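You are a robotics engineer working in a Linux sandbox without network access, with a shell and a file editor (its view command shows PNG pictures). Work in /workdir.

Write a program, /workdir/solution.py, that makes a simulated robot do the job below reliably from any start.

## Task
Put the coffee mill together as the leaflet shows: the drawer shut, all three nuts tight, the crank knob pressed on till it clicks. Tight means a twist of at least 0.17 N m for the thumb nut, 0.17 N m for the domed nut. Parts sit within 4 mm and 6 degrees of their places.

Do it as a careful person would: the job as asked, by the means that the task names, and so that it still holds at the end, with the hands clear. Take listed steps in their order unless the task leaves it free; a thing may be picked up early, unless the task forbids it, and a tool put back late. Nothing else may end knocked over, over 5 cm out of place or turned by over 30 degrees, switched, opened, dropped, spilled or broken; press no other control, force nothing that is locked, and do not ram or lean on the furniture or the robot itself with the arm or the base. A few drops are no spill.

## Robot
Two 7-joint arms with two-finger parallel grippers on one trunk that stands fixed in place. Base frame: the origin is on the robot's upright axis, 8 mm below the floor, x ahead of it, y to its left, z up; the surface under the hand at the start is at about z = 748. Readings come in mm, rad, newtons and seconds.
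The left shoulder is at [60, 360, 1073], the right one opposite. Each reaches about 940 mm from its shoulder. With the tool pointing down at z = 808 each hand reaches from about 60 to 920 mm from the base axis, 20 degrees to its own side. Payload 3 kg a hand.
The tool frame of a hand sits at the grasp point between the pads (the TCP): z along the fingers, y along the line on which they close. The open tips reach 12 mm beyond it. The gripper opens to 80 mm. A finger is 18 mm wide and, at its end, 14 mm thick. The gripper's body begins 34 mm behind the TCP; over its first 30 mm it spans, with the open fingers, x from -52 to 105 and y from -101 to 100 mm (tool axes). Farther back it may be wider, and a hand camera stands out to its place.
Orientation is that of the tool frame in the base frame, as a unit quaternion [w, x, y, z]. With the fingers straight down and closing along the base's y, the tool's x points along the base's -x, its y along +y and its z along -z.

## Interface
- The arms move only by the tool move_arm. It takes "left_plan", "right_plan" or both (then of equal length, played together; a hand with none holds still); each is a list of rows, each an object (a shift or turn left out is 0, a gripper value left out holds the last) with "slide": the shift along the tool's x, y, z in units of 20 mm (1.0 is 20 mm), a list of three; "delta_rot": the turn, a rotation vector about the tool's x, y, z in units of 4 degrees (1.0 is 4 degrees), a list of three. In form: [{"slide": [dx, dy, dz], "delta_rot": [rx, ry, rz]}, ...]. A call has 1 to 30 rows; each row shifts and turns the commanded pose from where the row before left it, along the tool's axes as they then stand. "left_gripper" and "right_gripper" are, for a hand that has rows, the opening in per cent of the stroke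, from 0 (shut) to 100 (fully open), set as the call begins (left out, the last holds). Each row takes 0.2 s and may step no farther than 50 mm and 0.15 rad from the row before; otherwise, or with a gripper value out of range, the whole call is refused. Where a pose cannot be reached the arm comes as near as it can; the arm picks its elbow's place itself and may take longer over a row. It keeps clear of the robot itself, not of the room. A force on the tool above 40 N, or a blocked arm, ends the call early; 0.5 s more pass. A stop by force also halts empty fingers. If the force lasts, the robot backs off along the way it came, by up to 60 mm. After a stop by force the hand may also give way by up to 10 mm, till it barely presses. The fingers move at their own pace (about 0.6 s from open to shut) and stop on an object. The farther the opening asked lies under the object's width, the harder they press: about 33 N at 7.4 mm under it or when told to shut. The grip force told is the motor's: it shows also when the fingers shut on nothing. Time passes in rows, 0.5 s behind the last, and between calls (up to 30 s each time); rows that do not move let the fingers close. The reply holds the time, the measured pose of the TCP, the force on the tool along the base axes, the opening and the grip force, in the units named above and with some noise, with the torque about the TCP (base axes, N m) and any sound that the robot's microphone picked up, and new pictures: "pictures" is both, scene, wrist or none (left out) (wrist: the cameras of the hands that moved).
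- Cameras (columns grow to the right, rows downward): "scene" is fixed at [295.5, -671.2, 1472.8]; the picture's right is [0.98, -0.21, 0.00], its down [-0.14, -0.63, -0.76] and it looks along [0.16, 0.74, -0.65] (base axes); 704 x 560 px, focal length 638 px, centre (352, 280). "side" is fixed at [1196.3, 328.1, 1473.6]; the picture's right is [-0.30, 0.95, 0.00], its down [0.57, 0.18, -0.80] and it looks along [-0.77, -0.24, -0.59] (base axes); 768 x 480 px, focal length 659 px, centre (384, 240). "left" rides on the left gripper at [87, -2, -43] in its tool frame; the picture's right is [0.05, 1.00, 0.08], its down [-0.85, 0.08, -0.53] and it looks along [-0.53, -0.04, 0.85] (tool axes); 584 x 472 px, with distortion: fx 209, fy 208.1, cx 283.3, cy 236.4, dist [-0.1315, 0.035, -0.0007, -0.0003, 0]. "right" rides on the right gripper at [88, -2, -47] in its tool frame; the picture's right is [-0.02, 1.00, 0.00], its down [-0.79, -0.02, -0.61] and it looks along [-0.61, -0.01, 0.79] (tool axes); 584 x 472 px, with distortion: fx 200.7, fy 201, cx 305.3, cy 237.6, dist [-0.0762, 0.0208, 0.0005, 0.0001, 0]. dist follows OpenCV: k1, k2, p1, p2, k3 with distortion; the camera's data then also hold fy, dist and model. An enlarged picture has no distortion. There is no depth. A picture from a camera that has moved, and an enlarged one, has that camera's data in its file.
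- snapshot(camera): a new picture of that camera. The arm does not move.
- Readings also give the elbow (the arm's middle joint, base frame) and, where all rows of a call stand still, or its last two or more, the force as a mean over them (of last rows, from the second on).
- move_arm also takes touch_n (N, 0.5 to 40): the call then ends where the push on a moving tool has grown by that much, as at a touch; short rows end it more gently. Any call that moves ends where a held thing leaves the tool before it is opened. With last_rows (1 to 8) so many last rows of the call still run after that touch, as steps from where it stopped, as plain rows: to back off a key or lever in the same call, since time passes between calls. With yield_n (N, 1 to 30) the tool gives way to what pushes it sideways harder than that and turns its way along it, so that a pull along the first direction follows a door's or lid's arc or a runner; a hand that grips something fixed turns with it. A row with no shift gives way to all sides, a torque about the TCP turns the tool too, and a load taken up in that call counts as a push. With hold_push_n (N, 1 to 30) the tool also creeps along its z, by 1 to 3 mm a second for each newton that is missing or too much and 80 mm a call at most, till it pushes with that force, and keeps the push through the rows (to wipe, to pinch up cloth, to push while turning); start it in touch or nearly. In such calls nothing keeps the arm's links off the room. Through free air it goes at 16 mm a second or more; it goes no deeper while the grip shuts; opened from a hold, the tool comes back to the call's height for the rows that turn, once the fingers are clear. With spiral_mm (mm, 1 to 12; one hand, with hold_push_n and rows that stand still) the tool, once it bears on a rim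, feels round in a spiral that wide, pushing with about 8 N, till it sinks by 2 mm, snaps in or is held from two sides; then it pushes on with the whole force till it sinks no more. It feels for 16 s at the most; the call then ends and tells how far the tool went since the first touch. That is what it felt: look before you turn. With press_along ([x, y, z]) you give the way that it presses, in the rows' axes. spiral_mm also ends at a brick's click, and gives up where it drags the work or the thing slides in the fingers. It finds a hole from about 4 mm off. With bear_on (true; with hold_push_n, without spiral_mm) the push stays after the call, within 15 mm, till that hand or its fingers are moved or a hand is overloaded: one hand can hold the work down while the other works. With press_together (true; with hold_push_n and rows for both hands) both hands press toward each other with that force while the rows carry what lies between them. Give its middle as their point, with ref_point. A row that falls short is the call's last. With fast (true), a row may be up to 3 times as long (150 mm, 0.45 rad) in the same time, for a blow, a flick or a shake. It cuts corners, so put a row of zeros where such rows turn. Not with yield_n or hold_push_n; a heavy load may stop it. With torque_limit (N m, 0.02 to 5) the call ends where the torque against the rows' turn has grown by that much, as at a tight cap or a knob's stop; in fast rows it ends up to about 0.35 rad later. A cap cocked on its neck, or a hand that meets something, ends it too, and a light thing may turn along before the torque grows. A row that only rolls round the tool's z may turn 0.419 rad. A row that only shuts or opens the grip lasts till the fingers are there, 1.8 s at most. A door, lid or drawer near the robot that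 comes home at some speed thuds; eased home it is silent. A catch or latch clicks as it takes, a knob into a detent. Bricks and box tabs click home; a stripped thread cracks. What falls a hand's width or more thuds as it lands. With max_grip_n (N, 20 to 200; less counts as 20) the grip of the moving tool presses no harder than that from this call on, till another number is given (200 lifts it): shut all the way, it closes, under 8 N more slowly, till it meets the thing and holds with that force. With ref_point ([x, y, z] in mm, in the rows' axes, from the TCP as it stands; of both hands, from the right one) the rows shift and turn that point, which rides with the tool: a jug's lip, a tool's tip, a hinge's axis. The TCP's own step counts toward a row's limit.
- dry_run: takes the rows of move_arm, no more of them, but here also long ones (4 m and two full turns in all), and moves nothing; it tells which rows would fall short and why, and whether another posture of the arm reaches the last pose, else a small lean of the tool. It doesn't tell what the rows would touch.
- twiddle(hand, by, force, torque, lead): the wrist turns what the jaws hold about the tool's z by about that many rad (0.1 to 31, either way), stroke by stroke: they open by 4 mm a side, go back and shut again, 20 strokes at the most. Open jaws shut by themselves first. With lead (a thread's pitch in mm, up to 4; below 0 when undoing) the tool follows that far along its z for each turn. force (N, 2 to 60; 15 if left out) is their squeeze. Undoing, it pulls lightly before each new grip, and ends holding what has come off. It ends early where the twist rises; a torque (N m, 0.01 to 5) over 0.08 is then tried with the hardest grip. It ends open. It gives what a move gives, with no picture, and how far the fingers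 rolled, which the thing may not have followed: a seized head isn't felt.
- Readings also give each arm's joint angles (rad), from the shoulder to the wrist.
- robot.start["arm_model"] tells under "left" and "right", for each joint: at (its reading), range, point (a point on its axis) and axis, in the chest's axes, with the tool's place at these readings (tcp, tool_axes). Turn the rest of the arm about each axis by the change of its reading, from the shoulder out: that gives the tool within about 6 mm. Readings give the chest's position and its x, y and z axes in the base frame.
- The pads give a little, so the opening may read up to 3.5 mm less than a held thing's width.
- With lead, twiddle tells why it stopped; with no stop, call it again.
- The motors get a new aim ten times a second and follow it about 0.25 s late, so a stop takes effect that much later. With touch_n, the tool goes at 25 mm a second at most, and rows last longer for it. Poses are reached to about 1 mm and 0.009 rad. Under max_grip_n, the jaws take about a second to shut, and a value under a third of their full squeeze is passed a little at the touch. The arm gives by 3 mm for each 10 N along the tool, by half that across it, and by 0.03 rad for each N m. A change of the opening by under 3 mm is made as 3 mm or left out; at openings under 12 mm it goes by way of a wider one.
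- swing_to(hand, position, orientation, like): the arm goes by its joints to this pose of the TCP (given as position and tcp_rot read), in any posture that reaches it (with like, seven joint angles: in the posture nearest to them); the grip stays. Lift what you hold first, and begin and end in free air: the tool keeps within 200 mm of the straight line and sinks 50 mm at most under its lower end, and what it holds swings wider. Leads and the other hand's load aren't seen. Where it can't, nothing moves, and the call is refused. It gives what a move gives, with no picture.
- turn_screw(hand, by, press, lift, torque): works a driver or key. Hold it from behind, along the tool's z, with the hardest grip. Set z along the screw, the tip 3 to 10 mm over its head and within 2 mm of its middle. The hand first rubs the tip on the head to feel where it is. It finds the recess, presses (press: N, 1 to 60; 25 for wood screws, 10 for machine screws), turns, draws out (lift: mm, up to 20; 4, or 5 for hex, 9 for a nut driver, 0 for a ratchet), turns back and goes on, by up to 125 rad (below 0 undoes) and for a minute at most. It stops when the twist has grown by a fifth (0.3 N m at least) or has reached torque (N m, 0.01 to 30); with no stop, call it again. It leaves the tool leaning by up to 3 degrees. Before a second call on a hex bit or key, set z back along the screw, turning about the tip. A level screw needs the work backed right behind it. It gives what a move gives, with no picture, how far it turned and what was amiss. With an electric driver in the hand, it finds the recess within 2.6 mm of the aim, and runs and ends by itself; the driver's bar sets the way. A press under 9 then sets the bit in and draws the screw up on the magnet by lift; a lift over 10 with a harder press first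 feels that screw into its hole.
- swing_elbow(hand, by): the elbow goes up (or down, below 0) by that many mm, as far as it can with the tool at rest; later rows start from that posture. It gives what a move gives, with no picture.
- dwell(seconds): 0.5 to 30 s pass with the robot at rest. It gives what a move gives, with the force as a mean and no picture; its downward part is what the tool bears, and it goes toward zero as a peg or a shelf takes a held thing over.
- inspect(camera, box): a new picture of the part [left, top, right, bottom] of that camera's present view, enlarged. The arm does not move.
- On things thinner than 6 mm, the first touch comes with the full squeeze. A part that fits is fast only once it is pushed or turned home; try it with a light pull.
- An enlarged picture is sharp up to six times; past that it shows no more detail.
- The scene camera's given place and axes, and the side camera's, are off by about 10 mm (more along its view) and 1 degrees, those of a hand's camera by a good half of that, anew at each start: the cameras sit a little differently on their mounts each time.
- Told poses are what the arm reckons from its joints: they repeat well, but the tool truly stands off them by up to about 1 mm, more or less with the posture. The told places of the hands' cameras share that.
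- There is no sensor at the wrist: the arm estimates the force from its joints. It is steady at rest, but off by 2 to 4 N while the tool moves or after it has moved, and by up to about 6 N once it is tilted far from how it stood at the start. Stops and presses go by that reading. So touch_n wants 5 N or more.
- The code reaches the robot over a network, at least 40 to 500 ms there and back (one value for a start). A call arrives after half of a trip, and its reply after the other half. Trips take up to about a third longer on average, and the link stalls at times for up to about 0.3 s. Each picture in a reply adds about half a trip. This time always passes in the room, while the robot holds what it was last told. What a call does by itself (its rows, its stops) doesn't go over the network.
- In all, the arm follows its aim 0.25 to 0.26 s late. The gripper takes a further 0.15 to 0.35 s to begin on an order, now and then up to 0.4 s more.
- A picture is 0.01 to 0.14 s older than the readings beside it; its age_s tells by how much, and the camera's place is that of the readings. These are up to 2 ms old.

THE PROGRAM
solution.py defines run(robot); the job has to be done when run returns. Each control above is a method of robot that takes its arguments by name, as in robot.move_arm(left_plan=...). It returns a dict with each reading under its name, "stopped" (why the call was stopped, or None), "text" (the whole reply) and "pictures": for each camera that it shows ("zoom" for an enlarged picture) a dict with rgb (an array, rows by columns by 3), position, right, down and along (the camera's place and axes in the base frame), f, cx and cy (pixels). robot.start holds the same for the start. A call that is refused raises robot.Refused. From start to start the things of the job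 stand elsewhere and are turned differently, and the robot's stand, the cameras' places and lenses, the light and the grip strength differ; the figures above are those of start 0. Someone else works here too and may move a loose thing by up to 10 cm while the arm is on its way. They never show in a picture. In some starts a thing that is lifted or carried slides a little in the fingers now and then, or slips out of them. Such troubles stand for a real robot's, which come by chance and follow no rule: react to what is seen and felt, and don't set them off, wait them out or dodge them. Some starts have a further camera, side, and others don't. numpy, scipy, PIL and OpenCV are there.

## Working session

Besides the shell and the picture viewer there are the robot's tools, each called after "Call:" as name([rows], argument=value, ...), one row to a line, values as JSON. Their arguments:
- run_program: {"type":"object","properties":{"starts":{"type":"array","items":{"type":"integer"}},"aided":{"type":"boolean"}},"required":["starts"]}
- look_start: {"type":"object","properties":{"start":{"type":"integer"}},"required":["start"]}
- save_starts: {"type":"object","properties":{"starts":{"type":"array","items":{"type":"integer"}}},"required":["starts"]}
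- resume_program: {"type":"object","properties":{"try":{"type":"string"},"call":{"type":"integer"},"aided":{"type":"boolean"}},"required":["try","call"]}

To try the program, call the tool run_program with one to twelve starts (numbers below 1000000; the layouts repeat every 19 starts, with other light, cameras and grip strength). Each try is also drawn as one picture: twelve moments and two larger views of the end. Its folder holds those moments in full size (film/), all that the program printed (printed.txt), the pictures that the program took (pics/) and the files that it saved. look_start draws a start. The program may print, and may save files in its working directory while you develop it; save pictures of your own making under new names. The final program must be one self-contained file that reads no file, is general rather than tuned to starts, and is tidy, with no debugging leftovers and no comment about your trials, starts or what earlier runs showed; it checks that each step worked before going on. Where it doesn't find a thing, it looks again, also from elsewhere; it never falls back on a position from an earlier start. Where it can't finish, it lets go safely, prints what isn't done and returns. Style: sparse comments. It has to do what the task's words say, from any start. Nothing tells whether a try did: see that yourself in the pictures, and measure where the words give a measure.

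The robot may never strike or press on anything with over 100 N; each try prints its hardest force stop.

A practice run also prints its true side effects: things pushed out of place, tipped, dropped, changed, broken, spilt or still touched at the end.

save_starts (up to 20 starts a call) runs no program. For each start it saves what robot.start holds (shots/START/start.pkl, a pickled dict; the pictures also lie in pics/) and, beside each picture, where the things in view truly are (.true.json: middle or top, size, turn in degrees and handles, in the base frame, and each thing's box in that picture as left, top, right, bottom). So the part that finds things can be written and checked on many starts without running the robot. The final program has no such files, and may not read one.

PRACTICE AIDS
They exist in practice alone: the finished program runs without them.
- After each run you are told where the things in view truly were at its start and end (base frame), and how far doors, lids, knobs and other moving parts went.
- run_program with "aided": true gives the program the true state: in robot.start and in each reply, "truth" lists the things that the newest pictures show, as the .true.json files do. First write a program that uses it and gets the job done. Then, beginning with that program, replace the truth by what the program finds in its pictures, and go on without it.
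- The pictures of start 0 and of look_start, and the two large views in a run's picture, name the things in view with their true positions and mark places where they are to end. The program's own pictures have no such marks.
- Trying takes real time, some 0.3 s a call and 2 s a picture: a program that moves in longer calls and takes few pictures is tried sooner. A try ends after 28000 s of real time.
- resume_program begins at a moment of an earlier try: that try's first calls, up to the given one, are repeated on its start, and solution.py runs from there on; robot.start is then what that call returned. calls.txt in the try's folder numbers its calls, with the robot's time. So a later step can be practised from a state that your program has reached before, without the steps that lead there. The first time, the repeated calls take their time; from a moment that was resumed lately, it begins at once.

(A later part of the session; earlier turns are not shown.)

Call:
run_program(starts=[34,35,36,41,45,47,22,23], aided=true)

```text
start 34: the program ran to its end; ended at 517 s after 289 calls; force stops 0; side effects: none; picture: runs/036_start34/film.png
truly, at the start (base frame, mm): mill case middle [535.0, 180.0, 818.0], turned -66.0 degrees; grounds drawer middle [426.0, 335.0, 761.0], turned 79.0 degrees; burr ring middle [663.0, 472.0, 755.0], turned 140.0 degrees; burr spindle middle [665.0, 365.0, 807.0], turned 16.0 degrees; bean hopper middle [462.0, 465.0, 762.0], turned 102.0 degrees; bridge bar middle [637.0, 38.0, 756.0], turned -78.0 degrees; half lid middle [595.0, -167.0, 750.0], turned -124.0 degrees; half lid middle [448.0, -97.0, 750.0], turned 137.0 degrees; spacer sleeve middle [659.0, 210.0, 745.0], turned -33.0 degrees; setting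 ring middle [391.0, 86.0, 742.0], turned 130.0 degrees; crank arm middle [736.0, -155.0, 751.0], turned -61.0 degrees; thumb nut middle [444.0, 117.0, 745.0], turned -115.0 degrees; thumb nut middle [481.0, 35.0, 745.0], turned -107.0 degrees; domed nut middle [707.0, -189.0, 748.0], turned 127.0 degrees; crank knob middle [348.0, -8.0, 752.0], turned -47.0 degrees; spindle holder middle [543.0, 389.0, 750.0], turned -46.0 degrees
truly, at the end (base frame, mm): mill case middle [535.0, 221.0, 818.0], turned -82.0 degrees; grounds drawer middle [515.0, 219.0, 773.0], turned -82.0 degrees; burr ring middle [536.0, 222.0, 827.0], turned 116.0 degrees; burr spindle middle [665.0, 365.0, 807.0], turned 16.0 degrees; bean hopper middle [462.0, 465.0, 762.0], turned 102.0 degrees; bridge bar middle [637.0, 38.0, 756.0], turned -78.0 degrees; half lid middle [595.0, -167.0, 750.0], turned -124.0 degrees; half lid middle [448.0, -97.0, 750.0], turned 137.0 degrees; spacer sleeve middle [659.0, 210.0, 745.0], turned -33.0 degrees; setting ring middle [391.0, 86.0, 742.0], turned 130.0 degrees; crank arm middle [736.0, -155.0, 751.0], turned -61.0 degrees; thumb nut middle [444.0, 117.0, 745.0], turned -115.0 degrees; thumb nut middle [481.0, 35.0, 745.0], turned -107.0 degrees; domed nut middle [707.0, -189.0, 748.0], turned 127.0 degrees; crank knob middle [348.0, -8.0, 752.0], turned -47.0 degrees; spindle holder middle [543.0, 389.0, 750.0], turned -46.0 degrees

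start 35: the program ran to its end; ended at 252 s after 131 calls; force stops 0; side effects: wj mill spindle is still touched; picture: runs/036_start35/film.png
truly, at the start (base frame, mm): mill case middle [620.0, 184.0, 817.0], turned -76.0 degrees; grounds drawer middle [474.0, 303.0, 758.0], turned -95.0 degrees; burr ring middle [684.0, 497.0, 751.0], turned 104.0 degrees; burr spindle middle [495.0, 168.0, 805.0], turned 82.0 degrees; bean hopper middle [549.0, 481.0, 759.0], turned 118.0 degrees; bridge bar middle [672.0, -37.0, 752.0], turned -50.0 degrees; half lid middle [512.0, -148.0, 747.0], turned -166.0 degrees; half lid middle [615.0, -210.0, 747.0], turned -12.0 degrees; spacer sleeve middle [618.0, 299.0, 741.0], turned 168.0 degrees; setting ring middle [788.0, -116.0, 739.0], turned 152.0 degrees; crank arm middle [473.0, 20.0, 747.0], turned 96.0 degrees; thumb nut middle [522.0, 28.0, 741.0], turned -145.0 degrees; thumb nut middle [405.0, 191.0, 741.0], turned 177.0 degrees; domed nut middle [499.0, 79.0, 744.0], turned -121.0 degrees; crank knob middle [659.0, 76.0, 749.0], turned 12.0 degrees; spindle holder middle [618.0, 374.0, 746.0], turned 122.0 degrees
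truly, at the end (base frame, mm): mill case middle [620.0, 184.0, 817.0], turned -76.0 degrees; grounds drawer middle [474.0, 303.0, 758.0], turned -95.0 degrees; burr ring middle [684.0, 497.0, 751.0], turned 104.0 degrees; burr spindle middle [540.0, -55.0, 805.0], turned 93.0 degrees; bean hopper middle [549.0, 481.0, 759.0], turned 118.0 degrees; bridge bar middle [672.0, -37.0, 752.0], turned -50.0 degrees; half lid middle [512.0, -148.0, 747.0], turned -166.0 degrees; half lid middle [615.0, -210.0, 747.0], turned -12.0 degrees; spacer sleeve middle [618.0, 299.0, 741.0], turned 168.0 degrees; setting ring middle [788.0, -116.0, 739.0], turned 152.0 degrees; crank arm middle [473.0, 20.0, 747.0], turned 96.0 degrees; thumb nut middle [522.0, 28.0, 741.0], turned -145.0 degrees; thumb nut middle [405.0, 191.0, 741.0], turned 177.0 degrees; domed nut middle [499.0, 79.0, 744.0], turned -121.0 degrees; crank knob middle [659.0, 76.0, 749.0], turned 12.0 degrees; parts rest middle [660.0, -43.0, 742.0], turned -55.0 degrees

start 36: the program ran to its end; ended at 351 s after 174 calls; force stops 0; side effects: none; picture: runs/036_start36/film.png
truly, at the start (base frame, mm): mill case middle [483.0, 63.0, 832.0], turned -108.0 degrees; grounds drawer middle [479.0, 256.0, 772.0], turned 148.0 degrees; burr ring middle [595.0, 352.0, 765.0], turned 69.0 degrees; burr spindle middle [768.0, 278.0, 821.0], turned -161.0 degrees; bean hopper middle [457.0, 473.0, 773.0], turned -130.0 degrees; bridge bar middle [597.0, -126.0, 766.0], turned 76.0 degrees; half lid middle [531.0, -330.0, 761.0], turned 162.0 degrees; half lid middle [316.0, -184.0, 761.0], turned -15.0 degrees; spacer sleeve middle [350.0, 165.0, 755.0], turned -166.0 degrees; setting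 ring middle [397.0, -91.0, 752.0], turned 116.0 degrees; crank arm middle [654.0, 12.0, 761.0], turned -104.0 degrees; thumb nut middle [459.0, -239.0, 755.0], turned 61.0 degrees; thumb nut middle [419.0, -195.0, 755.0], turned -80.0 degrees; domed nut middle [682.0, -153.0, 758.0], turned 21.0 degrees; crank knob middle [356.0, -275.0, 763.0], turned 115.0 degrees; parts rest middle [557.0, -132.0, 755.0], turned -114.0 degrees
truly, at the end (base frame, mm): mill case middle [484.0, 61.0, 832.0], turned -153.0 degrees; grounds drawer middle [474.0, 81.0, 784.0], turned -153.0 degrees; burr ring middle [485.0, 61.0, 842.0], turned 5.0 degrees; burr spindle middle [768.0, 278.0, 821.0], turned -161.0 degrees; bean hopper middle [457.0, 473.0, 773.0], turned -130.0 degrees; bridge bar middle [597.0, -126.0, 766.0], turned 76.0 degrees; half lid middle [531.0, -330.0, 761.0], turned 162.0 degrees; half lid middle [316.0, -184.0, 761.0], turned -15.0 degrees; spacer sleeve middle [350.0, 165.0, 755.0], turned -166.0 degrees; setting ring middle [397.0, -91.0, 752.0], turned 116.0 degrees; crank arm middle [654.0, 12.0, 761.0], turned -104.0 degrees; thumb nut middle [459.0, -239.0, 755.0], turned 61.0 degrees; thumb nut middle [419.0, -195.0, 755.0], turned -80.0 degrees; domed nut middle [682.0, -153.0, 758.0], turned 21.0 degrees; crank knob middle [356.0, -275.0, 763.0], turned 115.0 degrees

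start 41: the program ran to its end; ended at 362 s after 192 calls; force stops 0; side effects: none; picture: runs/036_start41/film.png
truly, at the start (base frame, mm): mill case middle [460.0, 325.0, 813.0], turned -102.0 degrees; grounds drawer middle [272.0, 669.0, 756.0], turned 169.0 degrees; burr ring middle [613.0, 344.0, 749.0], turned -152.0 degrees; burr spindle middle [615.0, 576.0, 802.0], turned 170.0 degrees; bean hopper middle [345.0, 489.0, 756.0], turned 49.0 degrees; bridge bar middle [607.0, 143.0, 750.0], turned -83.0 degrees; half lid middle [423.0, -77.0, 745.0], turned 4.0 degrees; half lid middle [552.0, -156.0, 745.0], turned -99.0 degrees; spacer sleeve middle [733.0, 41.0, 739.0], turned -136.0 degrees; setting ring middle [486.0, 189.0, 737.0], turned 119.0 degrees; crank arm middle [327.0, 319.0, 745.0], turned 60.0 degrees; thumb nut middle [639.0, -32.0, 739.0], turned -95.0 degrees; thumb nut middle [678.0, 218.0, 739.0], turned 165.0 degrees; domed nut middle [357.0, 69.0, 742.0], turned 177.0 degrees; crank knob middle [550.0, 0.0, 747.0], turned -4.0 degrees; spindle holder middle [559.0, 531.0, 744.0], turned -48.0 degrees
truly, at the end (base frame, mm): mill case middle [480.0, 367.0, 813.0], turned -27.0 degrees; grounds drawer middle [470.0, 348.0, 767.0], turned -27.0 degrees; burr ring middle [481.0, 366.0, 823.0], turned -42.0 degrees; burr spindle middle [615.0, 576.0, 802.0], turned 170.0 degrees; bean hopper middle [345.0, 489.0, 756.0], turned 49.0 degrees; bridge bar middle [607.0, 143.0, 750.0], turned -83.0 degrees; half lid middle [423.0, -77.0, 745.0], turned 4.0 degrees; half lid middle [552.0, -156.0, 745.0], turned -99.0 degrees; spacer sleeve middle [733.0, 41.0, 739.0], turned -136.0 degrees; setting ring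 middle [486.0, 189.0, 737.0], turned 119.0 degrees; crank arm middle [327.0, 319.0, 745.0], turned 60.0 degrees; thumb nut middle [639.0, -32.0, 739.0], turned -95.0 degrees; thumb nut middle [678.0, 218.0, 739.0], turned 165.0 degrees; domed nut middle [357.0, 69.0, 742.0], turned 177.0 degrees; crank knob middle [550.0, 0.0, 747.0], turned -4.0 degrees

start 45: the program ran to its end; ended at 614 s after 332 calls; force stops 0; side effects: none; picture: runs/036_start45/film.png
truly, at the start (base frame, mm): mill case middle [615.0, 68.0, 816.0], turned 161.0 degrees; grounds drawer middle [403.0, 169.0, 759.0], turned 65.0 degrees; burr ring middle [730.0, 357.0, 752.0], turned -26.0 degrees; burr spindle middle [648.0, 384.0, 805.0], turned 67.0 degrees; bean hopper middle [366.0, 326.0, 759.0], turned -172.0 degrees; bridge bar middle [645.0, -126.0, 753.0], turned -94.0 degrees; half lid middle [615.0, -312.0, 748.0], turned -156.0 degrees; half lid middle [526.0, -354.0, 748.0], turned -109.0 degrees; spacer sleeve middle [341.0, -16.0, 742.0], turned 109.0 degrees; setting ring middle [437.0, -51.0, 740.0], turned -75.0 degrees; crank arm middle [354.0, -338.0, 748.0], turned 123.0 degrees; thumb nut middle [714.0, -188.0, 742.0], turned 5.0 degrees; thumb nut middle [381.0, -327.0, 742.0], turned 94.0 degrees; domed nut middle [526.0, 133.0, 745.0], turned 178.0 degrees; crank knob middle [443.0, -225.0, 750.0], turned -95.0 degrees; spindle holder middle [564.0, 234.0, 747.0], turned -126.0 degrees
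truly, at the end (base frame, mm): mill case middle [656.0, 66.0, 816.0], turned -75.0 degrees; grounds drawer middle [635.0, 62.0, 770.0], turned -75.0 degrees; burr ring middle [656.0, 66.0, 826.0], turned -90.0 degrees; burr spindle middle [648.0, 384.0, 805.0], turned 67.0 degrees; bean hopper middle [366.0, 326.0, 759.0], turned -172.0 degrees; bridge bar middle [645.0, -126.0, 753.0], turned -94.0 degrees; half lid middle [615.0, -312.0, 748.0], turned -156.0 degrees; half lid middle [526.0, -354.0, 748.0], turned -109.0 degrees; spacer sleeve middle [341.0, -16.0, 742.0], turned 109.0 degrees; setting ring middle [437.0, -51.0, 740.0], turned -75.0 degrees; crank arm middle [354.0, -338.0, 748.0], turned 123.0 degrees; thumb nut middle [714.0, -188.0, 742.0], turned 5.0 degrees; thumb nut middle [381.0, -327.0, 742.0], turned 94.0 degrees; domed nut middle [526.0, 133.0, 745.0], turned 178.0 degrees; crank knob middle [443.0, -225.0, 750.0], turned -95.0 degrees

start 47: the program ran to its end; ended at 417 s after 205 calls; force stops 0; side effects: none; picture: runs/036_start47/film.png
truly, at the start (base frame, mm): 
truly, at the end (base frame, mm): mill case middle [638.0, -15.0, 833.0], turned -137.0 degrees; grounds drawer middle [623.0, 1.0, 785.0], turned -137.0 degrees; burr ring middle [638.0, -15.0, 842.0], turned 162.0 degrees; burr spindle middle [364.0, -31.0, 821.0], turned 175.0 degrees; bean hopper middle [432.0, 339.0, 774.0], turned 35.0 degrees; bridge bar middle [630.0, -233.0, 767.0], turned 111.0 degrees; half lid middle [474.0, -270.0, 762.0], turned -126.0 degrees; half lid middle [561.0, -383.0, 762.0], turned -170.0 degrees; spacer sleeve middle [479.0, -5.0, 757.0], turned 134.0 degrees; setting ring middle [431.0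, -144.0, 754.0], turned -133.0 degrees; crank arm middle [358.0, -362.0, 763.0], turned 5.0 degrees; thumb nut middle [328.0, 55.0, 756.0], turned -32.0 degrees; thumb nut middle [393.0, -96.0, 756.0], turned 70.0 degrees; domed nut middle [742.0, -240.0, 759.0], turned 66.0 degrees; crank knob middle [493.0, -446.0, 764.0], turned 109.0 degrees

start 22: the program ran to its end; ended at 404 s after 224 calls; force stops 0; side effects: none; picture: runs/036_start22/film.png
truly, at the start (base frame, mm): mill case middle [460.0, 325.0, 813.0], turned -102.0 degrees; grounds drawer middle [272.0, 669.0, 756.0], turned 169.0 degrees; burr ring middle [613.0, 344.0, 749.0], turned -152.0 degrees; burr spindle middle [615.0, 576.0, 802.0], turned 170.0 degrees; bean hopper middle [345.0, 489.0, 756.0], turned 49.0 degrees; bridge bar middle [607.0, 143.0, 750.0], turned -83.0 degrees; half lid middle [423.0, -77.0, 745.0], turned 4.0 degrees; half lid middle [552.0, -156.0, 745.0], turned -99.0 degrees; spacer sleeve middle [733.0, 41.0, 739.0], turned -136.0 degrees; setting ring middle [486.0, 189.0, 737.0], turned 119.0 degrees; crank arm middle [327.0, 319.0, 745.0], turned 60.0 degrees; thumb nut middle [639.0, -32.0, 739.0], turned -95.0 degrees; thumb nut middle [678.0, 218.0, 739.0], turned 165.0 degrees; domed nut middle [357.0, 69.0, 742.0], turned 177.0 degrees; crank knob middle [550.0, 0.0, 747.0], turned -4.0 degrees; spindle holder middle [559.0, 531.0, 744.0], turned -48.0 degrees
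truly, at the end (base frame, mm): mill case middle [482.0, 370.0, 813.0], turned -28.0 degrees; grounds drawer middle [472.0, 352.0, 767.0], turned -28.0 degrees; burr ring middle [483.0, 370.0, 823.0], turned -44.0 degrees; burr spindle middle [615.0, 576.0, 802.0], turned 170.0 degrees; bean hopper middle [345.0, 489.0, 756.0], turned 49.0 degrees; bridge bar middle [607.0, 143.0, 750.0], turned -83.0 degrees; half lid middle [423.0, -77.0, 745.0], turned 4.0 degrees; half lid middle [552.0, -156.0, 745.0], turned -99.0 degrees; spacer sleeve middle [733.0, 41.0, 739.0], turned -136.0 degrees; setting ring middle [486.0, 189.0, 737.0], turned 119.0 degrees; crank arm middle [327.0, 319.0, 745.0], turned 60.0 degrees; thumb nut middle [639.0, -32.0, 739.0], turned -95.0 degrees; thumb nut middle [678.0, 218.0, 739.0], turned 165.0 degrees; domed nut middle [357.0, 69.0, 742.0], turned 177.0 degrees; crank knob middle [550.0, 0.0, 747.0], turned -4.0 degrees

start 23: the program ran to its end; ended at 382 s after 189 calls; force stops 0; side effects: none; picture: runs/036_start23/film.png
truly, at the start (base frame, mm): mill case middle [639.0, 319.0, 833.0], turned 3.0 degrees; grounds drawer middle [431.0, 212.0, 773.0], turned -33.0 degrees; burr ring middle [585.0, 566.0, 766.0], turned 1.0 degrees; burr spindle middle [595.0, 179.0, 822.0], turned -92.0 degrees; bean hopper middle [397.0, 615.0, 774.0], turned -15.0 degrees; bridge bar middle [661.0, 88.0, 767.0], turned -71.0 degrees; half lid middle [584.0, -120.0, 761.0], turned 4.0 degrees; half lid middle [424.0, -195.0, 761.0], turned 142.0 degrees; spacer sleeve middle [478.0, 350.0, 756.0], turned 138.0 degrees; setting ring middle [749.0, 91.0, 753.0], turned -89.0 degrees; crank arm middle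 [523.0, 82.0, 762.0], turned 155.0 degrees; thumb nut middle [346.0, 180.0, 756.0], turned -133.0 degrees; thumb nut middle [445.0, 64.0, 756.0], turned 39.0 degrees; domed nut middle [321.0, 341.0, 759.0], turned 61.0 degrees; crank knob middle [526.0, -6.0, 764.0], turned 50.0 degrees; spindle holder middle [541.0, 479.0, 761.0], turned -99.0 degrees
truly, at the end (base frame, mm): mill case middle [643.0, 319.0, 833.0], turned -87.0 degrees; grounds drawer middle [621.0, 318.0, 785.0], turned -87.0 degrees; burr ring middle [643.0, 318.0, 843.0], turned -9.0 degrees; burr spindle middle [595.0, 179.0, 822.0], turned -92.0 degrees; bean hopper middle [397.0, 615.0, 774.0], turned -15.0 degrees; bridge bar middle [661.0, 88.0, 767.0], turned -71.0 degrees; half lid middle [584.0, -120.0, 761.0], turned 4.0 degrees; half lid middle [424.0, -195.0, 761.0], turned 142.0 degrees; spacer sleeve middle [444.0, 497.0, 756.0], turned 139.0 degrees; setting ring middle [749.0, 91.0, 753.0], turned -89.0 degrees; crank arm middle [523.0, 82.0, 762.0], turned 155.0 degrees; thumb nut middle [346.0, 180.0, 756.0], turned -133.0 degrees; thumb nut middle [445.0, 64.0, 756.0], turned 39.0 degrees; domed nut middle [321.0, 341.0, 759.0], turned 61.0 degrees; crank knob middle [526.0, -6.0, 764.0], turned 50.0 degrees; spindle holder middle [541.0, 479.0, 761.0], turned -99.0 degrees
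```

```bash
cd /workdir; for s in 34 35 36 41 45 47 22 23; do echo "=== $s"; grep -h "trying again\|TROUBLE\|FAILED\|DONE\|drawer in\|pushed\|knob width\|mounted\|down to\|drawer at" runs/036_start$s/log.txt | cut -c1-140; done; tail -15 runs/036_start35/log.txt | cut -c1-200
```

```text
=== 34
  drawer in 14.2 [0.5 0.7 0.4]
 mounted drawer [55.53  2.95  3.79] t=270 n=143
  drawer at [   0.62 -110.72    8.33] yaw 0.1 tilt 4.0 0.65 T: d[-0.46  0.36  0.93] yaw 1 tilt 4
  knob width 17.0
  pushed [-0.68 -0.91 -0.29] yaw -0.4 tilt 0.1 [-1.4 -1.3  1.5]
the drawer is not shut; trying again
!! TROUBLE t=303 n=160 shut
  drawer at [ -0.68 -56.39  11.38] yaw 0.1 tilt 0.5 0.63 T: d[-0.78  0.26  1.08] yaw 1 tilt 0
  knob width 17.1
  pushed [-0.83 -0.64 -0.04] yaw 0.0 tilt 0.3 [-3.2 -1.7  2.7]
the drawer is not shut; trying again
!! TROUBLE t=330 n=178 shut
  drawer at [ -0.5  -56.36  11.39] yaw 0.2 tilt 0.4 0.63 T: d[-1.45  0.28  0.84] yaw 1 tilt 0
  knob width 17.0
  pushed [-0.33 -0.87  0.34] yaw -0.3 tilt 0.1 [-0.5 -1.7  2.6]
the drawer is not shut; trying again
!! TROUBLE t=356 n=196 shut
  drawer at [ -0.66 -56.3   11.34] yaw 0.2 tilt 0.4 0.66 T: d[-0.86  0.51  1.  ] yaw 0 tilt 0
  knob width 17.0
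  pushed [-0.67 -0.51 -0.54] yaw -0.4 tilt 0.4 [-3.  -1.3  2.5]
  down to 20.79 [-0.16  0.2 ] [ 0.7  0.9 -2.1] t=424 n=236
  down to 19.52 [-0.86 -0.95] [1.3 0.1 0.2] t=454 n=251
the ring did not go in; trying again
!! TROUBLE t=490 n=268 mount>put_on
  down to 1.14 [0.21 0.61] [-0.1  0.5 -0.2] t=508 n=282
 mounted ring [0.51 0.41 0.29] t=514 n=288
DONE t=517 n=289
=== 35
the spindle has slipped; trying again
!! TROUBLE t=214 n=106 make_room>move_in>put_aside>carry>check_hold
the spindle has slipped; trying again
!! TROUBLE t=221 n=111 recover>put_aside>carry>check_hold
the spindle has slipped; trying again
!! TROUBLE t=229 n=116 recover>put_aside>carry>check_hold
the spindle has slipped; trying again
!! TROUBLE t=236 n=121 recover>put_aside>carry>check_hold
the spindle has slipped; trying again
!! TROUBLE t=244 n=126 recover>put_aside>carry>check_hold
the spindle has slipped; trying again
!! TROUBLE t=251 n=131 recover>put_aside>carry>check_hold
FAILED t=251 n=131 ^^^^^^^^^^^^^^^^^^^^^^^^^^^^^^^^^^^^^^
=== 36
  drawer in 14.4 [ 2.3 -0.4 -1.6]
 mounted drawer [58.86  3.94  3.93] t=251 n=126
  drawer at [   1.13 -117.48    8.71] yaw 0.3 tilt 4.1 0.63 T: d[-0.33  1.47  1.26] yaw 1 tilt 4
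  knob width 18.3
  pushed [-0.2  -0.07 -0.33] yaw -0.2 tilt 0.3 [-2.9  2.3 -2.5]
  down to 0.26 [-0.04  0.47] [1.5 0.2 1. ] t=339 n=167
 mounted ring [0.23 0.66 0.26] t=345 n=173
DONE t=350 n=174
=== 41
  drawer in 14.0 [-0.1 -0.5  1.3]
 mounted drawer [56.11  3.43  3.75] t=269 n=141
  drawer at [  -0.07 -112.44    8.3 ] yaw 0.5 tilt 3.9 0.67 T: d[-0.21 -1.29  0.82] yaw 0 tilt 4
  knob width 17.7
  pushed [-0.26 -0.54 -0.16] yaw -0.1 tilt 0.3 [-4.2 -5.6  0.2]
  down to 21.11 [-0.39  1.08] [-2.7  0.2  1.4] t=347 n=182
  down to 0.54 [-0.33  0.32] [-0.1 -0.6  0. ] t=352 n=184
 mounted ring [0.05 0.71 0.35] t=357 n=190
DONE t=362 n=192
=== 45
the case is not yet where it was to go; trying again
!! TROUBLE t=186 n=97 make_room>move_in>slide_case
  drawer in 14.5 [ 1.  -0.5 -1.2]
 mounted drawer [56.06  3.17  3.79] t=289 n=153
  drawer at [  -0.23 -112.65    8.67] yaw 0.5 tilt 3.9 0.62 T: d[-1.32  0.06  0.84] yaw 1 tilt 4
  knob width 17.8
  pushed [-0.25 -0.67 -0.76] yaw 0.1 tilt 0.2 [-5.8 -3.4 -0.1]
  down to 19.82 [-0.54 -0.32] [ 0.3 -2.4 -1. ] t=361 n=190
  down to 18.22 [-1.19 -0.39] [-2.3 -2.9  1.6] t=390 n=205
the ring did not go in; trying again
!! TROUBLE t=424 n=222 mount>put_on
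the ring has turned in the fingers; trying again
!! TROUBLE t=431 n=227 mount>put_on>line_up>check_hold
the left arm stopped: stopped in row 9 (left hand): the held thing left the tool; the commanded pose is now the measured one; trying again
!! TROUBLE t=462 n=246 mount>put_on>line_up>travel>fly>go
  down to 0.16 [-0.84  0.15] [-2.1 -1.3 -0.8] t=605 n=325
 mounted ring [-0.06  0.59  0.4 ] t=610 n=331
DONE t=614 n=332
=== 47
  drawer in 13.5 [ 0.9  0.4 -0.7]
 mounted drawer [58.69  3.65  3.73] t=284 n=140
  drawer at [  -0.3  -116.94    8.67] yaw -0.7 tilt 3.6 0.65 
  knob width 18.0
  pushed [-0.58 -0.64 -0.82] yaw 0.0 tilt 0.5 [-5.8  4.5 -0.2]
the drawer is not shut; trying again
!! TROUBLE t=326 n=158 shut
  drawer at [ -0.13 -59.31  12.89] yaw 0.0 tilt 1.6 0.64 
  knob width 17.7
  pushed [-0.06  0.01 -0.57] yaw 0.0 tilt 0.2 [-4.2  3.   3.3]
  down to 0.53 [-0.42  0.62] [ 1.3 -0.9  1.5] t=404 n=197
 mounted ring [0.24 0.35 0.32] t=409 n=203
DONE t=417 n=205
=== 22
  drawer in 14.9 [-1.6 -1.1  1.2]
 mounted drawer [58.34  3.75  4.04] t=266 n=144
  drawer at [   1.06 -114.78    7.79] yaw 1.2 tilt 3.8 0.67 T: d[-0.5  -1.48  0.17] yaw 1 tilt 4
  knob width 17.6
  pushed [-0.06  0.76 -0.48] yaw 0.2 tilt 0.1 [-3.4 -7.1  0.4]
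  down to 23.4 [-1.44  0.54] [-1.3 -1.  -2.1] t=340 n=185
the ring did not go in; trying again
!! TROUBLE t=375 n=202 mount>put_on
  down to 20.67 [0.25 0.26] [-0.8 -1.1  0.2] t=388 n=214
  down to 1.12 [-0.19  0.55] [-1.5  0.  -3.1] t=394 n=216
 mounted ring [0.24 0.23 0.15] t=399 n=222
DONE t=404 n=224
=== 23
  drawer in 13.6 [ 0.2 -0.1 -0.6]
 mounted drawer [61.29  3.74  4.05] t=286 n=142
  drawer at [  -0.16 -120.64    8.97] yaw 0.5 tilt 3.9 0.64 T: d[-1.09  0.66 -0.66] yaw 0 tilt 4
  knob width 18.5
  pushed [-0.59 -0.19  0.22] yaw -0.0 tilt 0.4 [-7.1  0.  -0.3]
  down to -0.16 [-0.47  0.31] [0.8 0.4 0.2] t=370 n=181
 mounted ring [-0.15  0.54  0.33] t=376 n=187
DONE t=382 n=189

During handling of the above exception, another exception occurred:

Traceback (most recent call last):
  File "solution.py", line 2504, in run
    if tag=='survey': B.insist(B.make_room); tag=(14,None); save(B,tag)
                      ~~~~~~~~^^^^^^^^^^^^^
  File "solution.py", line 2394, in insist
    on_trouble(self, trouble)  #DEV
    ~~~~~~~~~~^^^^^^^^^^^^^^^
  File "solution.py", line 2494, in on_trouble
    if TR['troubles']>=TR.get('most',6): raise SystemError('too many troubles')
                                         ^^^^^^^^^^^^^^^^^^^^^^^^^^^^^^^^^^^^^^
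SystemError: too many troubles
```

```bash
cd /workdir && grep -A4 "pushed" runs/036_start34/log.txt | cut -c1-260 | head -22; echo; grep -A3 "pushed" runs/036_start47/log.txt | cut -c1-260; echo; grep -B12 -m1 "has slipped" runs/036_start35/log.txt | cut -c1-170; grep inhand runs/036_start35/log.txt | cut -c1-150; ls runs/036_start35/fit | tail -12
```

```text
  pushed [-0.68 -0.91 -0.29] yaw -0.4 tilt 0.1 [-1.4 -1.3  1.5]
  mill [-0.94 -0.16  0.14] yaw 0.1 tilt 0.0 0.68
  over drawer [ -0.76 -57.27  10.94] yaw 0.2 tilt 1.7 [0.02, 0.66, 0.7, 0.4, 0.39, 0.2, 0.14, 0.07, 0.07, 0.06, 0.03, 0.02, 0.02, 0.02, 0.02, 0.02, 0.03, 0.01, 0.03, 0.03, 0.02, 0.02, 0.02, 0.02, 0.02, 0.03, 0.1] T: d[-0.06 -0.13  2.64] yaw 1 tilt 0
the drawer is not shut; trying again
!! TROUBLE t=303 n=160 shut
--
  pushed [-0.83 -0.64 -0.04] yaw 0.0 tilt 0.3 [-3.2 -1.7  2.7]
  mill [-0.26  0.02  0.09] yaw 0.1 tilt 0.0 0.68
  over drawer [ -0.53 -57.5   10.13] yaw 0.2 tilt 1.7 [0.66, 0.66, 0.69, 0.38, 0.38, 0.15, 0.13, 0.08, 0.06, 0.03, 0.03, 0.03, 0.01, 0.01, 0.02, 0.03, 0.02, 0.03, 0.04, 0.02, 0.01, 0.01, 0.01, 0.01, 0.02, 0.02, 0.19] T: d[-0.47  0.    3.59] yaw 1 tilt 0
the drawer is not shut; trying again
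!! TROUBLE t=330 n=178 shut
--
  pushed [-0.33 -0.87  0.34] yaw -0.3 tilt 0.1 [-0.5 -1.7  2.6]
  mill [-0.93  0.19 -0.13] yaw -0.3 tilt 0.0 0.68
  over drawer [ -0.63 -57.43   9.89] yaw 0.3 tilt 1.7 [0.66, 0.65, 0.69, 0.4, 0.38, 0.21, 0.12, 0.07, 0.06, 0.06, 0.02, 0.02, 0.03, 0.02, 0.02, 0.01, 0.01, 0.02, 0.02, 0.01, 0.02, 0.02, 0.02, 0.02, 0.03, 0.05, 0.19] T: d[-0.17 -0.06  3.77] yaw 0 tilt 0
the drawer is not shut; trying again
!! TROUBLE t=356 n=196 shut
--
  pushed [-0.67 -0.51 -0.54] yaw -0.4 tilt 0.4 [-3.  -1.3  2.5]
  mill [-0.81 -0.07 -0.05] yaw 0.1 tilt 0.0 0.69
  over drawer [ -0.63 -56.98  10.63] yaw 0.3 tilt 1.3 [0.65, 0.66, 0.69, 0.4, 0.39, 0.14, 0.12, 0.08, 0.06, 0.06, 0.03, 0.02, 0.02, 0.02, 0.02, 0.03, 0.02, 0.02, 0.03, 0.02, 0.02, 0.03, 0.02, 0.03, 0.04, 0.03, 0.19] T: d[-0.62 -0.45  2.81] yaw 0 tilt 0
== saved 214 (1, None) t=383 n=214

  pushed [-0.58 -0.64 -0.82] yaw 0.0 tilt 0.5 [-5.8  4.5 -0.2]
  mill [ 0.07 -0.31 -0.15] yaw -0.0 tilt 0.0 0.72
  over drawer [ -0.19 -60.49   9.24] yaw 0.2 tilt 2.0 [0.04, 0.62, 0.62, 0.29, 0.31, 0.13, 0.11, 0.07, 0.08, 0.06, 0.05, 0.03, 0.03, 0.02, 0.02, 0.03, 0.03, 0.03, 0.03, 0.03, 0.02, 0.02, 0.02, 0.02, 0.02, 0.02, 0.03] 
the drawer is not shut; trying again
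--
  pushed [-0.06  0.01 -0.57] yaw 0.0 tilt 0.2 [-4.2  3.   3.3]
  mill [-0.15 -0.18  0.03] yaw 0.0 tilt 0.0 0.68
  over drawer [  0.58 -58.38  11.6 ] yaw -0.2 tilt 0.8 [0.62, 0.63, 0.62, 0.29, 0.3, 0.12, 0.13, 0.07, 0.07, 0.06, 0.05, 0.04, 0.03, 0.04, 0.02, 0.03, 0.03, 0.03, 0.03, 0.04, 0.03, 0.04, 0.04, 0.03, 0.03, 0.04, 0.04] 
== saved 176 (1, None) t=357 n=176

 find thumb nut [([523.0, 27.0], 0.68), ([406.0, 191.0], 0.67), ([502.0, 80.0], 0.29)]
 find thumb nut [([406.0, 191.0], 0.67), ([526.0, 30.0], 0.3), ([502.0, 80.0], 0.29)]
 find lid [([607.0, -242.0], 0.72), ([222.0, 84.0], 0.35), ([221.0, 95.0], 0.32)]
front 2.02 [ -67.26 -195.04  288.45]
== saved 93 survey t=161 n=93
site 12.9 [560.2  183.09 734.99] yaw -121.1 tilt 0.0 from [620.2  183.09 734.99] yaw -76.1 tilt 0.0
carry spindle to [540.   -56.   734.99] yaw -90.0 tilt 0.0
take spindle left 1.0 lean 0 open 14 t=161 n=93
  see spindle [495.12 167.07 735.02] yaw -95.4 tilt 0.0 0.62 0.0
  see spindle [495.04 167.12 735.01] yaw -94.2 tilt 0.0 0.61 0.0
  width 6.6 6.5 22.8 z -0.3
  inhand [-0.01  0.01  0.05] yaw 0.0 tilt 0.4 0.22 4.3 vs grip [-1.14  0.39  0.09] yaw 0.2 tilt 0.7
the spindle has slipped; trying again
  inhand [-0.01  0.01  0.05] yaw 0.0 tilt 0.4 0.22 4.3 vs grip [-1.14  0.39  0.09] yaw 0.2 tilt 0.7
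  inhand [-0.05 -0.11  0.01] yaw 0.0 tilt 1.1 0.24 4.3 vs grip [-2.67  0.02  0.14] yaw 0.2 tilt 1.2
  inhand [-21.51  -0.14  -2.58] yaw 0.3 tilt 8.8 0.31 4.3 vs grip [2.05 0.28 4.18] yaw -0.0 tilt 8.9
  inhand [-21.65  -0.35  -2.5 ] yaw 0.3 tilt 9.9 0.31 4.3 vs grip [-0.06 -0.01  4.47] yaw 0.0 tilt 9.9
  inhand [-21.72  -0.28  -2.38] yaw 0.5 tilt 10.0 0.31 4.3 vs grip [-0.32  0.21  4.41] yaw -0.2 tilt 10.1
  inhand [-21.56  -0.17  -2.58] yaw 0.2 tilt 9.0 0.32 4.3 vs grip [1.76 0.15 4.24] yaw 0.1 tilt 9.1
0126_59.jpg
0131_60.jpg
0131_61.jpg
0131_62.jpg
0131_63.jpg
0131_64.jpg
0131_65.jpg
0131_66.jpg
0131_67.jpg
0131_68.jpg
0131_69.jpg
0131_70.jpg
```

```bash
cd /workdir && for s in 34 45 22; do echo "== $s"; sed -n '/^take ring/,$p' runs/036_start$s/log.txt | grep -v "^  mill\|saved\|see ring" | cut -c1-120 | head -48; done
```

```text
== 34
take ring left 1.0 lean 0 open 14 t=383 n=214
  width 50.5 51.3 38.7 z 1.0
  inhand [-0.02 -0.18  0.4 ] yaw -0.1 tilt 0.4 0.68 50.5 vs grip [ 0.5   0.03 -0.64] yaw 0.3 tilt 0.7
  inhand [ 0.34 -0.19  0.32] yaw 0.1 tilt 0.1 0.7 50.5 vs grip [ 0.2  -0.15 -0.97] yaw 0.2 tilt 0.7
  down to 20.79 [-0.16  0.2 ] [ 0.7  0.9 -2.1] t=424 n=236
    peck 0.14 [ 0.3  -0.15] [-0.52  0.33] 0.0 [-3.1  0.3  4.9]
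    peck 1.35 [ 0.72 -0.16] [-0.67  0.29] 0.0 [ 0.6 -1.7  3. ]
    peck 1.24 [ 0.55 -0.53] [-0.71  0.03] -0.0 [ 1.  -0.3  1.5]
    peck 1.25 [ 1.3 -0.3] [-0.24  0.33] 0.0 [2.  0.3 1. ]
    peck 1.04 [ 1.44 -0.2 ] [0.49 0.1 ] -0.0 [0.9 0.7 2.2]
    peck 1.34 [ 0.7 -0.8] [-0.69  0.19] 0.0 [2.4 0.7 2.7]
    peck 1.24 [ 0.92 -0.88] [-0.35  0.16] 0.0 [2.  1.7 2.1]
    peck 1.14 [ 1.56 -0.95] [ 0.26 -0.24] -0.0 [ 2.1 -0.3  2.8]
    peck 1.34 [ 0.39 -1.12] [-0.61 -0.22] 0.0 [ 1.2 -0.1  2.3]
    peck 1.14 [1.44 0.05] [0.16 0.06] -0.0 [ 0.5 -0.2  0.6]
    peck 1.14 [ 2.07 -0.51] [0.93 0.07] 0.0 [-0.5 -2.1  2.2]
    peck 1.24 [1.33 0.24] [0.41 0.29] 0.0 [-1.8 -1.7  1.1]
    peck 1.34 [ 1.02 -1.23] [ 0.4  -0.23] -0.0 [ 2.6 -0.8  1.8]
    peck 1.74 [-0.36 -0.66] [-1.24 -0.02] 0.0 [-0.5  0.2  2.3]
  down to 19.52 [-0.86 -0.95] [1.3 0.1 0.2] t=454 n=251
    peck -0.81 [0. 0.] [-0.18  0.01] 0.0 [-3.7  1.4  8.9]
    peck -0.1 [ 0.51 -0.  ] [-0.29 -0.1 ] 0.0 [-2.9 -0.1  5. ]
    peck 0.09 [0.7  0.02] [-0.06 -0.05] -0.0 [-3.5 -0.7  6.4]
    peck 0.19 [0.95 0.18] [-0.09 -0.2 ] 0.0 [-1.5 -2.4  5.3]
    peck -0.61 [-0.29  0.39] [-0.74 -0.09] -0.0 [-3.2  0.4  5.7]
    peck -0.71 [0.76 0.6 ] [-0.14  0.34] 0.0 [-3.2 -0.9  5.1]
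    peck 0.19 [1.27 0.01] [ 0.33 -0.3 ] 0.0 [-2.2 -1.4  6.1]
    peck -0.51 [1.31 0.48] [0.53 0.1 ] -0.0 [-3.2 -0.9  6. ]
    peck -0.81 [-0.01  0.8 ] [-0.94  0.35] 0.0 [-3.7 -1.3  8.4]
    peck 0.29 [ 1.67 -0.08] [0.56 0.03] -0.0 [-2.3 -1.   6.5]
    peck -0.91 [0.96 0.94] [0.21 0.72] 0.0 [-3.6  0.2  7.4]
    peck 0.39 [ 0.97 -0.55] [-0.26 -0.27] 0.0 [ 1.3 -0.4  3.8]
    peck 0.09 [1.91 0.31] [0.83 0.25] -0.0 [-3.2 -1.4  7.5]
    peck 0.19 [ 1.63 -0.45] [0.72 0.2 ] 0.0 [-0.2 -0.7  4.8]
    peck 0.69 [-0.46 -0.2 ] [-1.53 -0.28] -0.0 [-2.1 -1.8  4.5]
    peck 0.69 [ 0.91 -0.8 ] [-0.08 -0.06] 0.0 [ 0.1 -1.9  2.8]
the ring did not go in; trying again
!! TROUBLE t=490 n=268 mount>put_on
  inhand [-2.72  0.75  0.66] yaw -1.4 tilt 6.2 0.64 50.0 vs grip [-0.74  0.01 -1.44] yaw 1.6 tilt 5.5
  inhand [-0.11  0.09 -0.15] yaw -0.9 tilt 0.2 0.69 50.0 vs grip [-0.68 -0.01 -1.3 ] yaw 2.5 tilt 5.6
  down to 1.14 [0.21 0.61] [-0.1  0.5 -0.2] t=508 n=282
  over ring [-0.34  0.22 73.13] yaw 30.9 tilt 0.3 [0.72, 0.72, 0.72, 0.28, 0.27, 0.24, 0.15] T: d[0.27 0.08 0.14] yaw -1
 mounted ring [0.51 0.41 0.29] t=514 n=288
DONE t=517 n=289
== 45
take ring left 1.0 lean 0 open 14 t=320 n=169
  width 51.8 52.4 25.5 z 0.6
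  inhand [0.62 0.01 0.01] yaw -0.1 tilt 0.2 0.65 51.8 vs grip [-0.66  0.21  0.15] yaw -0.0 tilt 0.3
  inhand [-0.2  -0.18 -0.16] yaw -0.1 tilt 0.0 0.71 51.8 vs grip [-0.47  0.04  0.31] yaw 0.1 tilt 0.3
  down to 19.82 [-0.54 -0.32] [ 0.3 -2.4 -1. ] t=361 n=190
    peck 0.6 [0.15 0.  ] [-0.19 -0.12] 0.0 [-1.1 -3.8  2. ]
    peck 0.6 [0.56 0.04] [0.25 0.05] 0.0 [ 2.1 -2.7  2.6]
    peck 1.0 [-0.29  0.48] [-0.8   0.03] -0.0 [-2.9 -3.4  2.1]
    peck 0.5 [ 0.98 -0.04] [0.79 0.05] 0.0 [-0.8 -1.7  3.4]
    peck 1.0 [0.23 0.68] [-0.11  0.02] -0.0 [-1.9 -3.1  3. ]
    peck 0.9 [ 0.54 -0.44] [0.5  0.23] 0.0 [ 0.5 -1.8  2.8]
    peck 0.9 [ 0.52 -0.54] [0.64 0.27] 0.0 [ 1.3 -1.7  2.8]
    peck 1.1 [-0.12  0.56] [-0.28  0.35] -0.0 [-3.1 -3.   2.6]
    peck 1.2 [ 0.18 -0.76] [0.11 0.16] 0.0 [ 0.2 -2.1  4.4]
    peck 0.9 [ 0.92 -0.7 ] [1.  0.3] -0.0 [ 2.4 -2.4  2.8]
    peck 1.6 [-1.05 -0.02] [-1.31 -0.33] 0.0 [-1.  -1.5  1.8]
    peck 1.4 [ 0.   -0.89] [-0.23  0.17] 0.0 [ 2.9 -0.7  0.7]
    peck 1.0 [ 0.76 -0.8 ] [1.1  0.04] -0.0 [1.8 0.2 2.3]
    peck 1.8 [-0.77  0.36] [-1.01 -0.43] 0.0 [-1.5 -3.9  2.1]
  down to 18.22 [-1.19 -0.39] [-2.3 -2.9  1.6] t=390 n=205
    peck -0.6 [0. 0.] [-0.04  0.01] 0.0 [-4.1 -2.   5.2]
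    peck -0.6 [ 0.46 -0.  ] [0.26 0.12] 0.0 [-1.4 -5.4  4.7]
    peck -0.3 [-0.39 -0.18] [-0.8  -0.09] -0.0 [-2.1 -3.2  4. ]
    peck -0.7 [ 0.43 -0.5 ] [ 0.7  -0.02] 0.0 [-2.3 -2.3  4.2]
    peck -0.8 [-0.24  0.33] [-0.65  0.71] -0.0 [-1.2 -2.5  4.9]
    peck -0.5 [-0.04 -0.61] [0.2  0.26] 0.0 [-3.5 -1.6  3.9]
    peck -0.4 [-0.08 -0.84] [-0.18  0.18] 0.0 [-0.6 -1.5  4. ]
    peck -0.6 [ 0.52 -0.93] [0.89 0.2 ] -0.0 [-2.4 -0.1  4.4]
    peck -0.3 [-0.27 -1.01] [-0.25  0.01] 0.0 [ 1.1 -0.8  4.6]
    peck -0.6 [ 0.62 -1.07] [0.71 0.13] -0.0 [-0.4 -2.8  4.2]
    peck -0.5 [0.32 0.22] [0.25 0.22] 0.0 [-3.2 -3.   5.3]
    peck -0.3 [-0.13 -1.24] [-0.29  0.04] 0.0 [ 0.1 -2.   4.5]
    peck -0.6 [ 1.08 -0.99] [ 1.2  -0.09] -0.0 [-1.  -1.9  5. ]
    peck -0.5 [ 0.32 -1.32] [ 0.94 -0.02] 0.0 [-1.1 -2.9  4.4]
    peck -0.2 [-1.22 -0.31] [-1.03 -0.08] -0.0 [-2.9 -1.4  3.9]
    peck -0.2 [0.12 0.31] [-0.09  0.26] 0.0 [ 0.5 -5.4  5.1]
the ring did not go in; trying again
!! TROUBLE t=424 n=222 mount>put_on
  inhand [-4.68  0.71  1.94] yaw -3.2 tilt 10.1 0.68 51.1 vs grip [-1.96  0.1  -1.09] yaw 3.3 tilt 9.8
the ring has turned in the fingers; trying again
!! TROUBLE t=431 n=227 mount>put_on>line_up>check_hold
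carry ring to [444.    64.   734.96] yaw -90.0 tilt 0.0
  inhand [ 0.87 -0.71 -1.99] yaw 2.1 tilt 1.3 0.64 51.1 vs grip [ 0.16 -0.35  2.04] yaw -2.2 tilt 1.2
  set down [-0.4   1.17  0.65] yaw 0.1 tilt 0.3
take ring left 1.0 lean 0 open 14 t=449 n=237
  width 51.4 52.4 25.1 z 0.5
   > 462.2 left heard: thud | stopped in row 9 (left hand): the held thing left the tool; the commanded pose is now the 
the left arm stopped: stopped in row 9 (left hand): the held thing left the tool; the commanded pose is now the measured
== 22
take ring left 5.9 lean 15 open 14 t=304 n=162
  width 51.0 52.3 30.2 z 0.4
   > 331.9 left left hand out of reach, approached as far as the arm can: row 1
  elbow left 129 104 [-0.59 -0.24  0.53  2.64  0.5   0.71 -1.46] (np.float64(0.5130694318220839), np.float64(0.709130035
  inhand [ 0.28 -0.93 -0.09] yaw 0.6 tilt 0.4 0.67 51.0 vs grip [ 0.15 -0.39 -0.15] yaw -0.4 tilt 0.5
  inhand [ 0.17  0.51 -0.05] yaw 0.0 tilt 0.3 0.66 51.0 vs grip [ 0.21  0.16 -0.11] yaw -0.4 tilt 0.9
  down to 23.4 [-1.44  0.54] [-1.3 -1.  -2.1] t=340 n=185
    peck 0.17 [0. 0.] [-1.35  0.7 ] 0.0 [-4.2 -1.9  7.6]
    peck -0.03 [ 0.45 -0.23] [-0.53  0.51] 0.0 [-3.9 -2.6  7.5]
    peck -0.23 [ 1.03 -0.36] [-0.19  0.42] -0.0 [-3.1 -2.2  7. ]
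    peck -0.03 [ 0.41 -0.75] [-0.66  0.54] 0.0 [-3.7 -1.4  7.4]
    peck -0.23 [ 1.22 -0.74] [0.16 0.36] -0.0 [-2.7 -1.8  7.1]
    peck 0.07 [ 0.36 -0.96] [-0.91  0.8 ] 0.0 [-0.7  0.7  5.9]
    peck -0.13 [ 1.32 -1.1 ] [0.09 0.16] 0.0 [-3.2 -1.   6. ]
    peck 0.27 [ 0.31 -1.15] [-0.98  0.55] -0.0 [-0.8  0.8  5.9]
    peck -0.13 [ 1.85 -0.93] [0.5  0.25] 0.0 [-5.7 -3.1  9.1]
    peck 0.07 [ 0.98 -1.56] [-0.29  0.4 ] -0.0 [-1.6 -0.1  4.6]
    peck 0.17 [ 0.26 -1.34] [-0.82  0.3 ] 0.0 [-2.3 -0.5  5.1]
    peck 0.07 [ 1.31 -1.69] [-0.3   0.03] 0.0 [-1.1 -1.1  5.4]
    peck -0.23 [ 1.96 -1.43] [ 0.5  -0.29] -0.0 [-1.3 -0.1  5.4]
    peck -0.13 [ 0.78 -1.73] [-0.05 -0.17] 0.0 [-1.6 -0.1  5.2]
    peck -0.73 [ 2.12 -0.86] [ 1.09 -0.2 ] -0.0 [-5.8 -2.1  9. ]
    peck 0.47 [ 0.02 -1.43] [-0.72  0.31] 0.0 [-0.4  0.1  5.9]
the ring did not go in; trying again
!! TROUBLE t=375 n=202 mount>put_on
  inhand [-2.42 -0.26 -2.5 ] yaw 0.3 tilt 2.7 0.57 51.0 vs grip [ 1.55 -0.02  2.17] yaw -0.8 tilt 1.9
  inhand [-0.31 -0.24 -0.67] yaw 0.5 tilt 1.6 0.64 51.0 vs grip [ 1.1  -0.11  3.03] yaw -1.3 tilt 3.5
  down to 20.67 [0.25 0.26] [-0.8 -1.1  0.2] t=388 n=214
    peck 2.93 [-0.3  -0.15] [-0.29  0.32] 0.0 [-1.5 -0.7 -2.1]
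  down to 1.12 [-0.19  0.55] [-1.5  0.  -3.1] t=394 n=216
  over ring [ 0.19 -0.12 74.28] yaw -30.9 tilt 0.1 [0.74, 0.74, 0.74, 0.34, 0.34, 0.24, 0.17] T: d[ 0.85 -0.42  0.58] ya
 mounted ring [0.24 0.23 0.15] t=399 n=222
   > 404.2 left left hand out of reach, approached as far as the arm can: row 1
  elbow left 182 71 [-0.31 -0.8   0.24  2.57  0.18  1.36 -0.18] (np.float64(0.8834560253567088), np.float64(0.3800558118
DONE t=404 n=224
```

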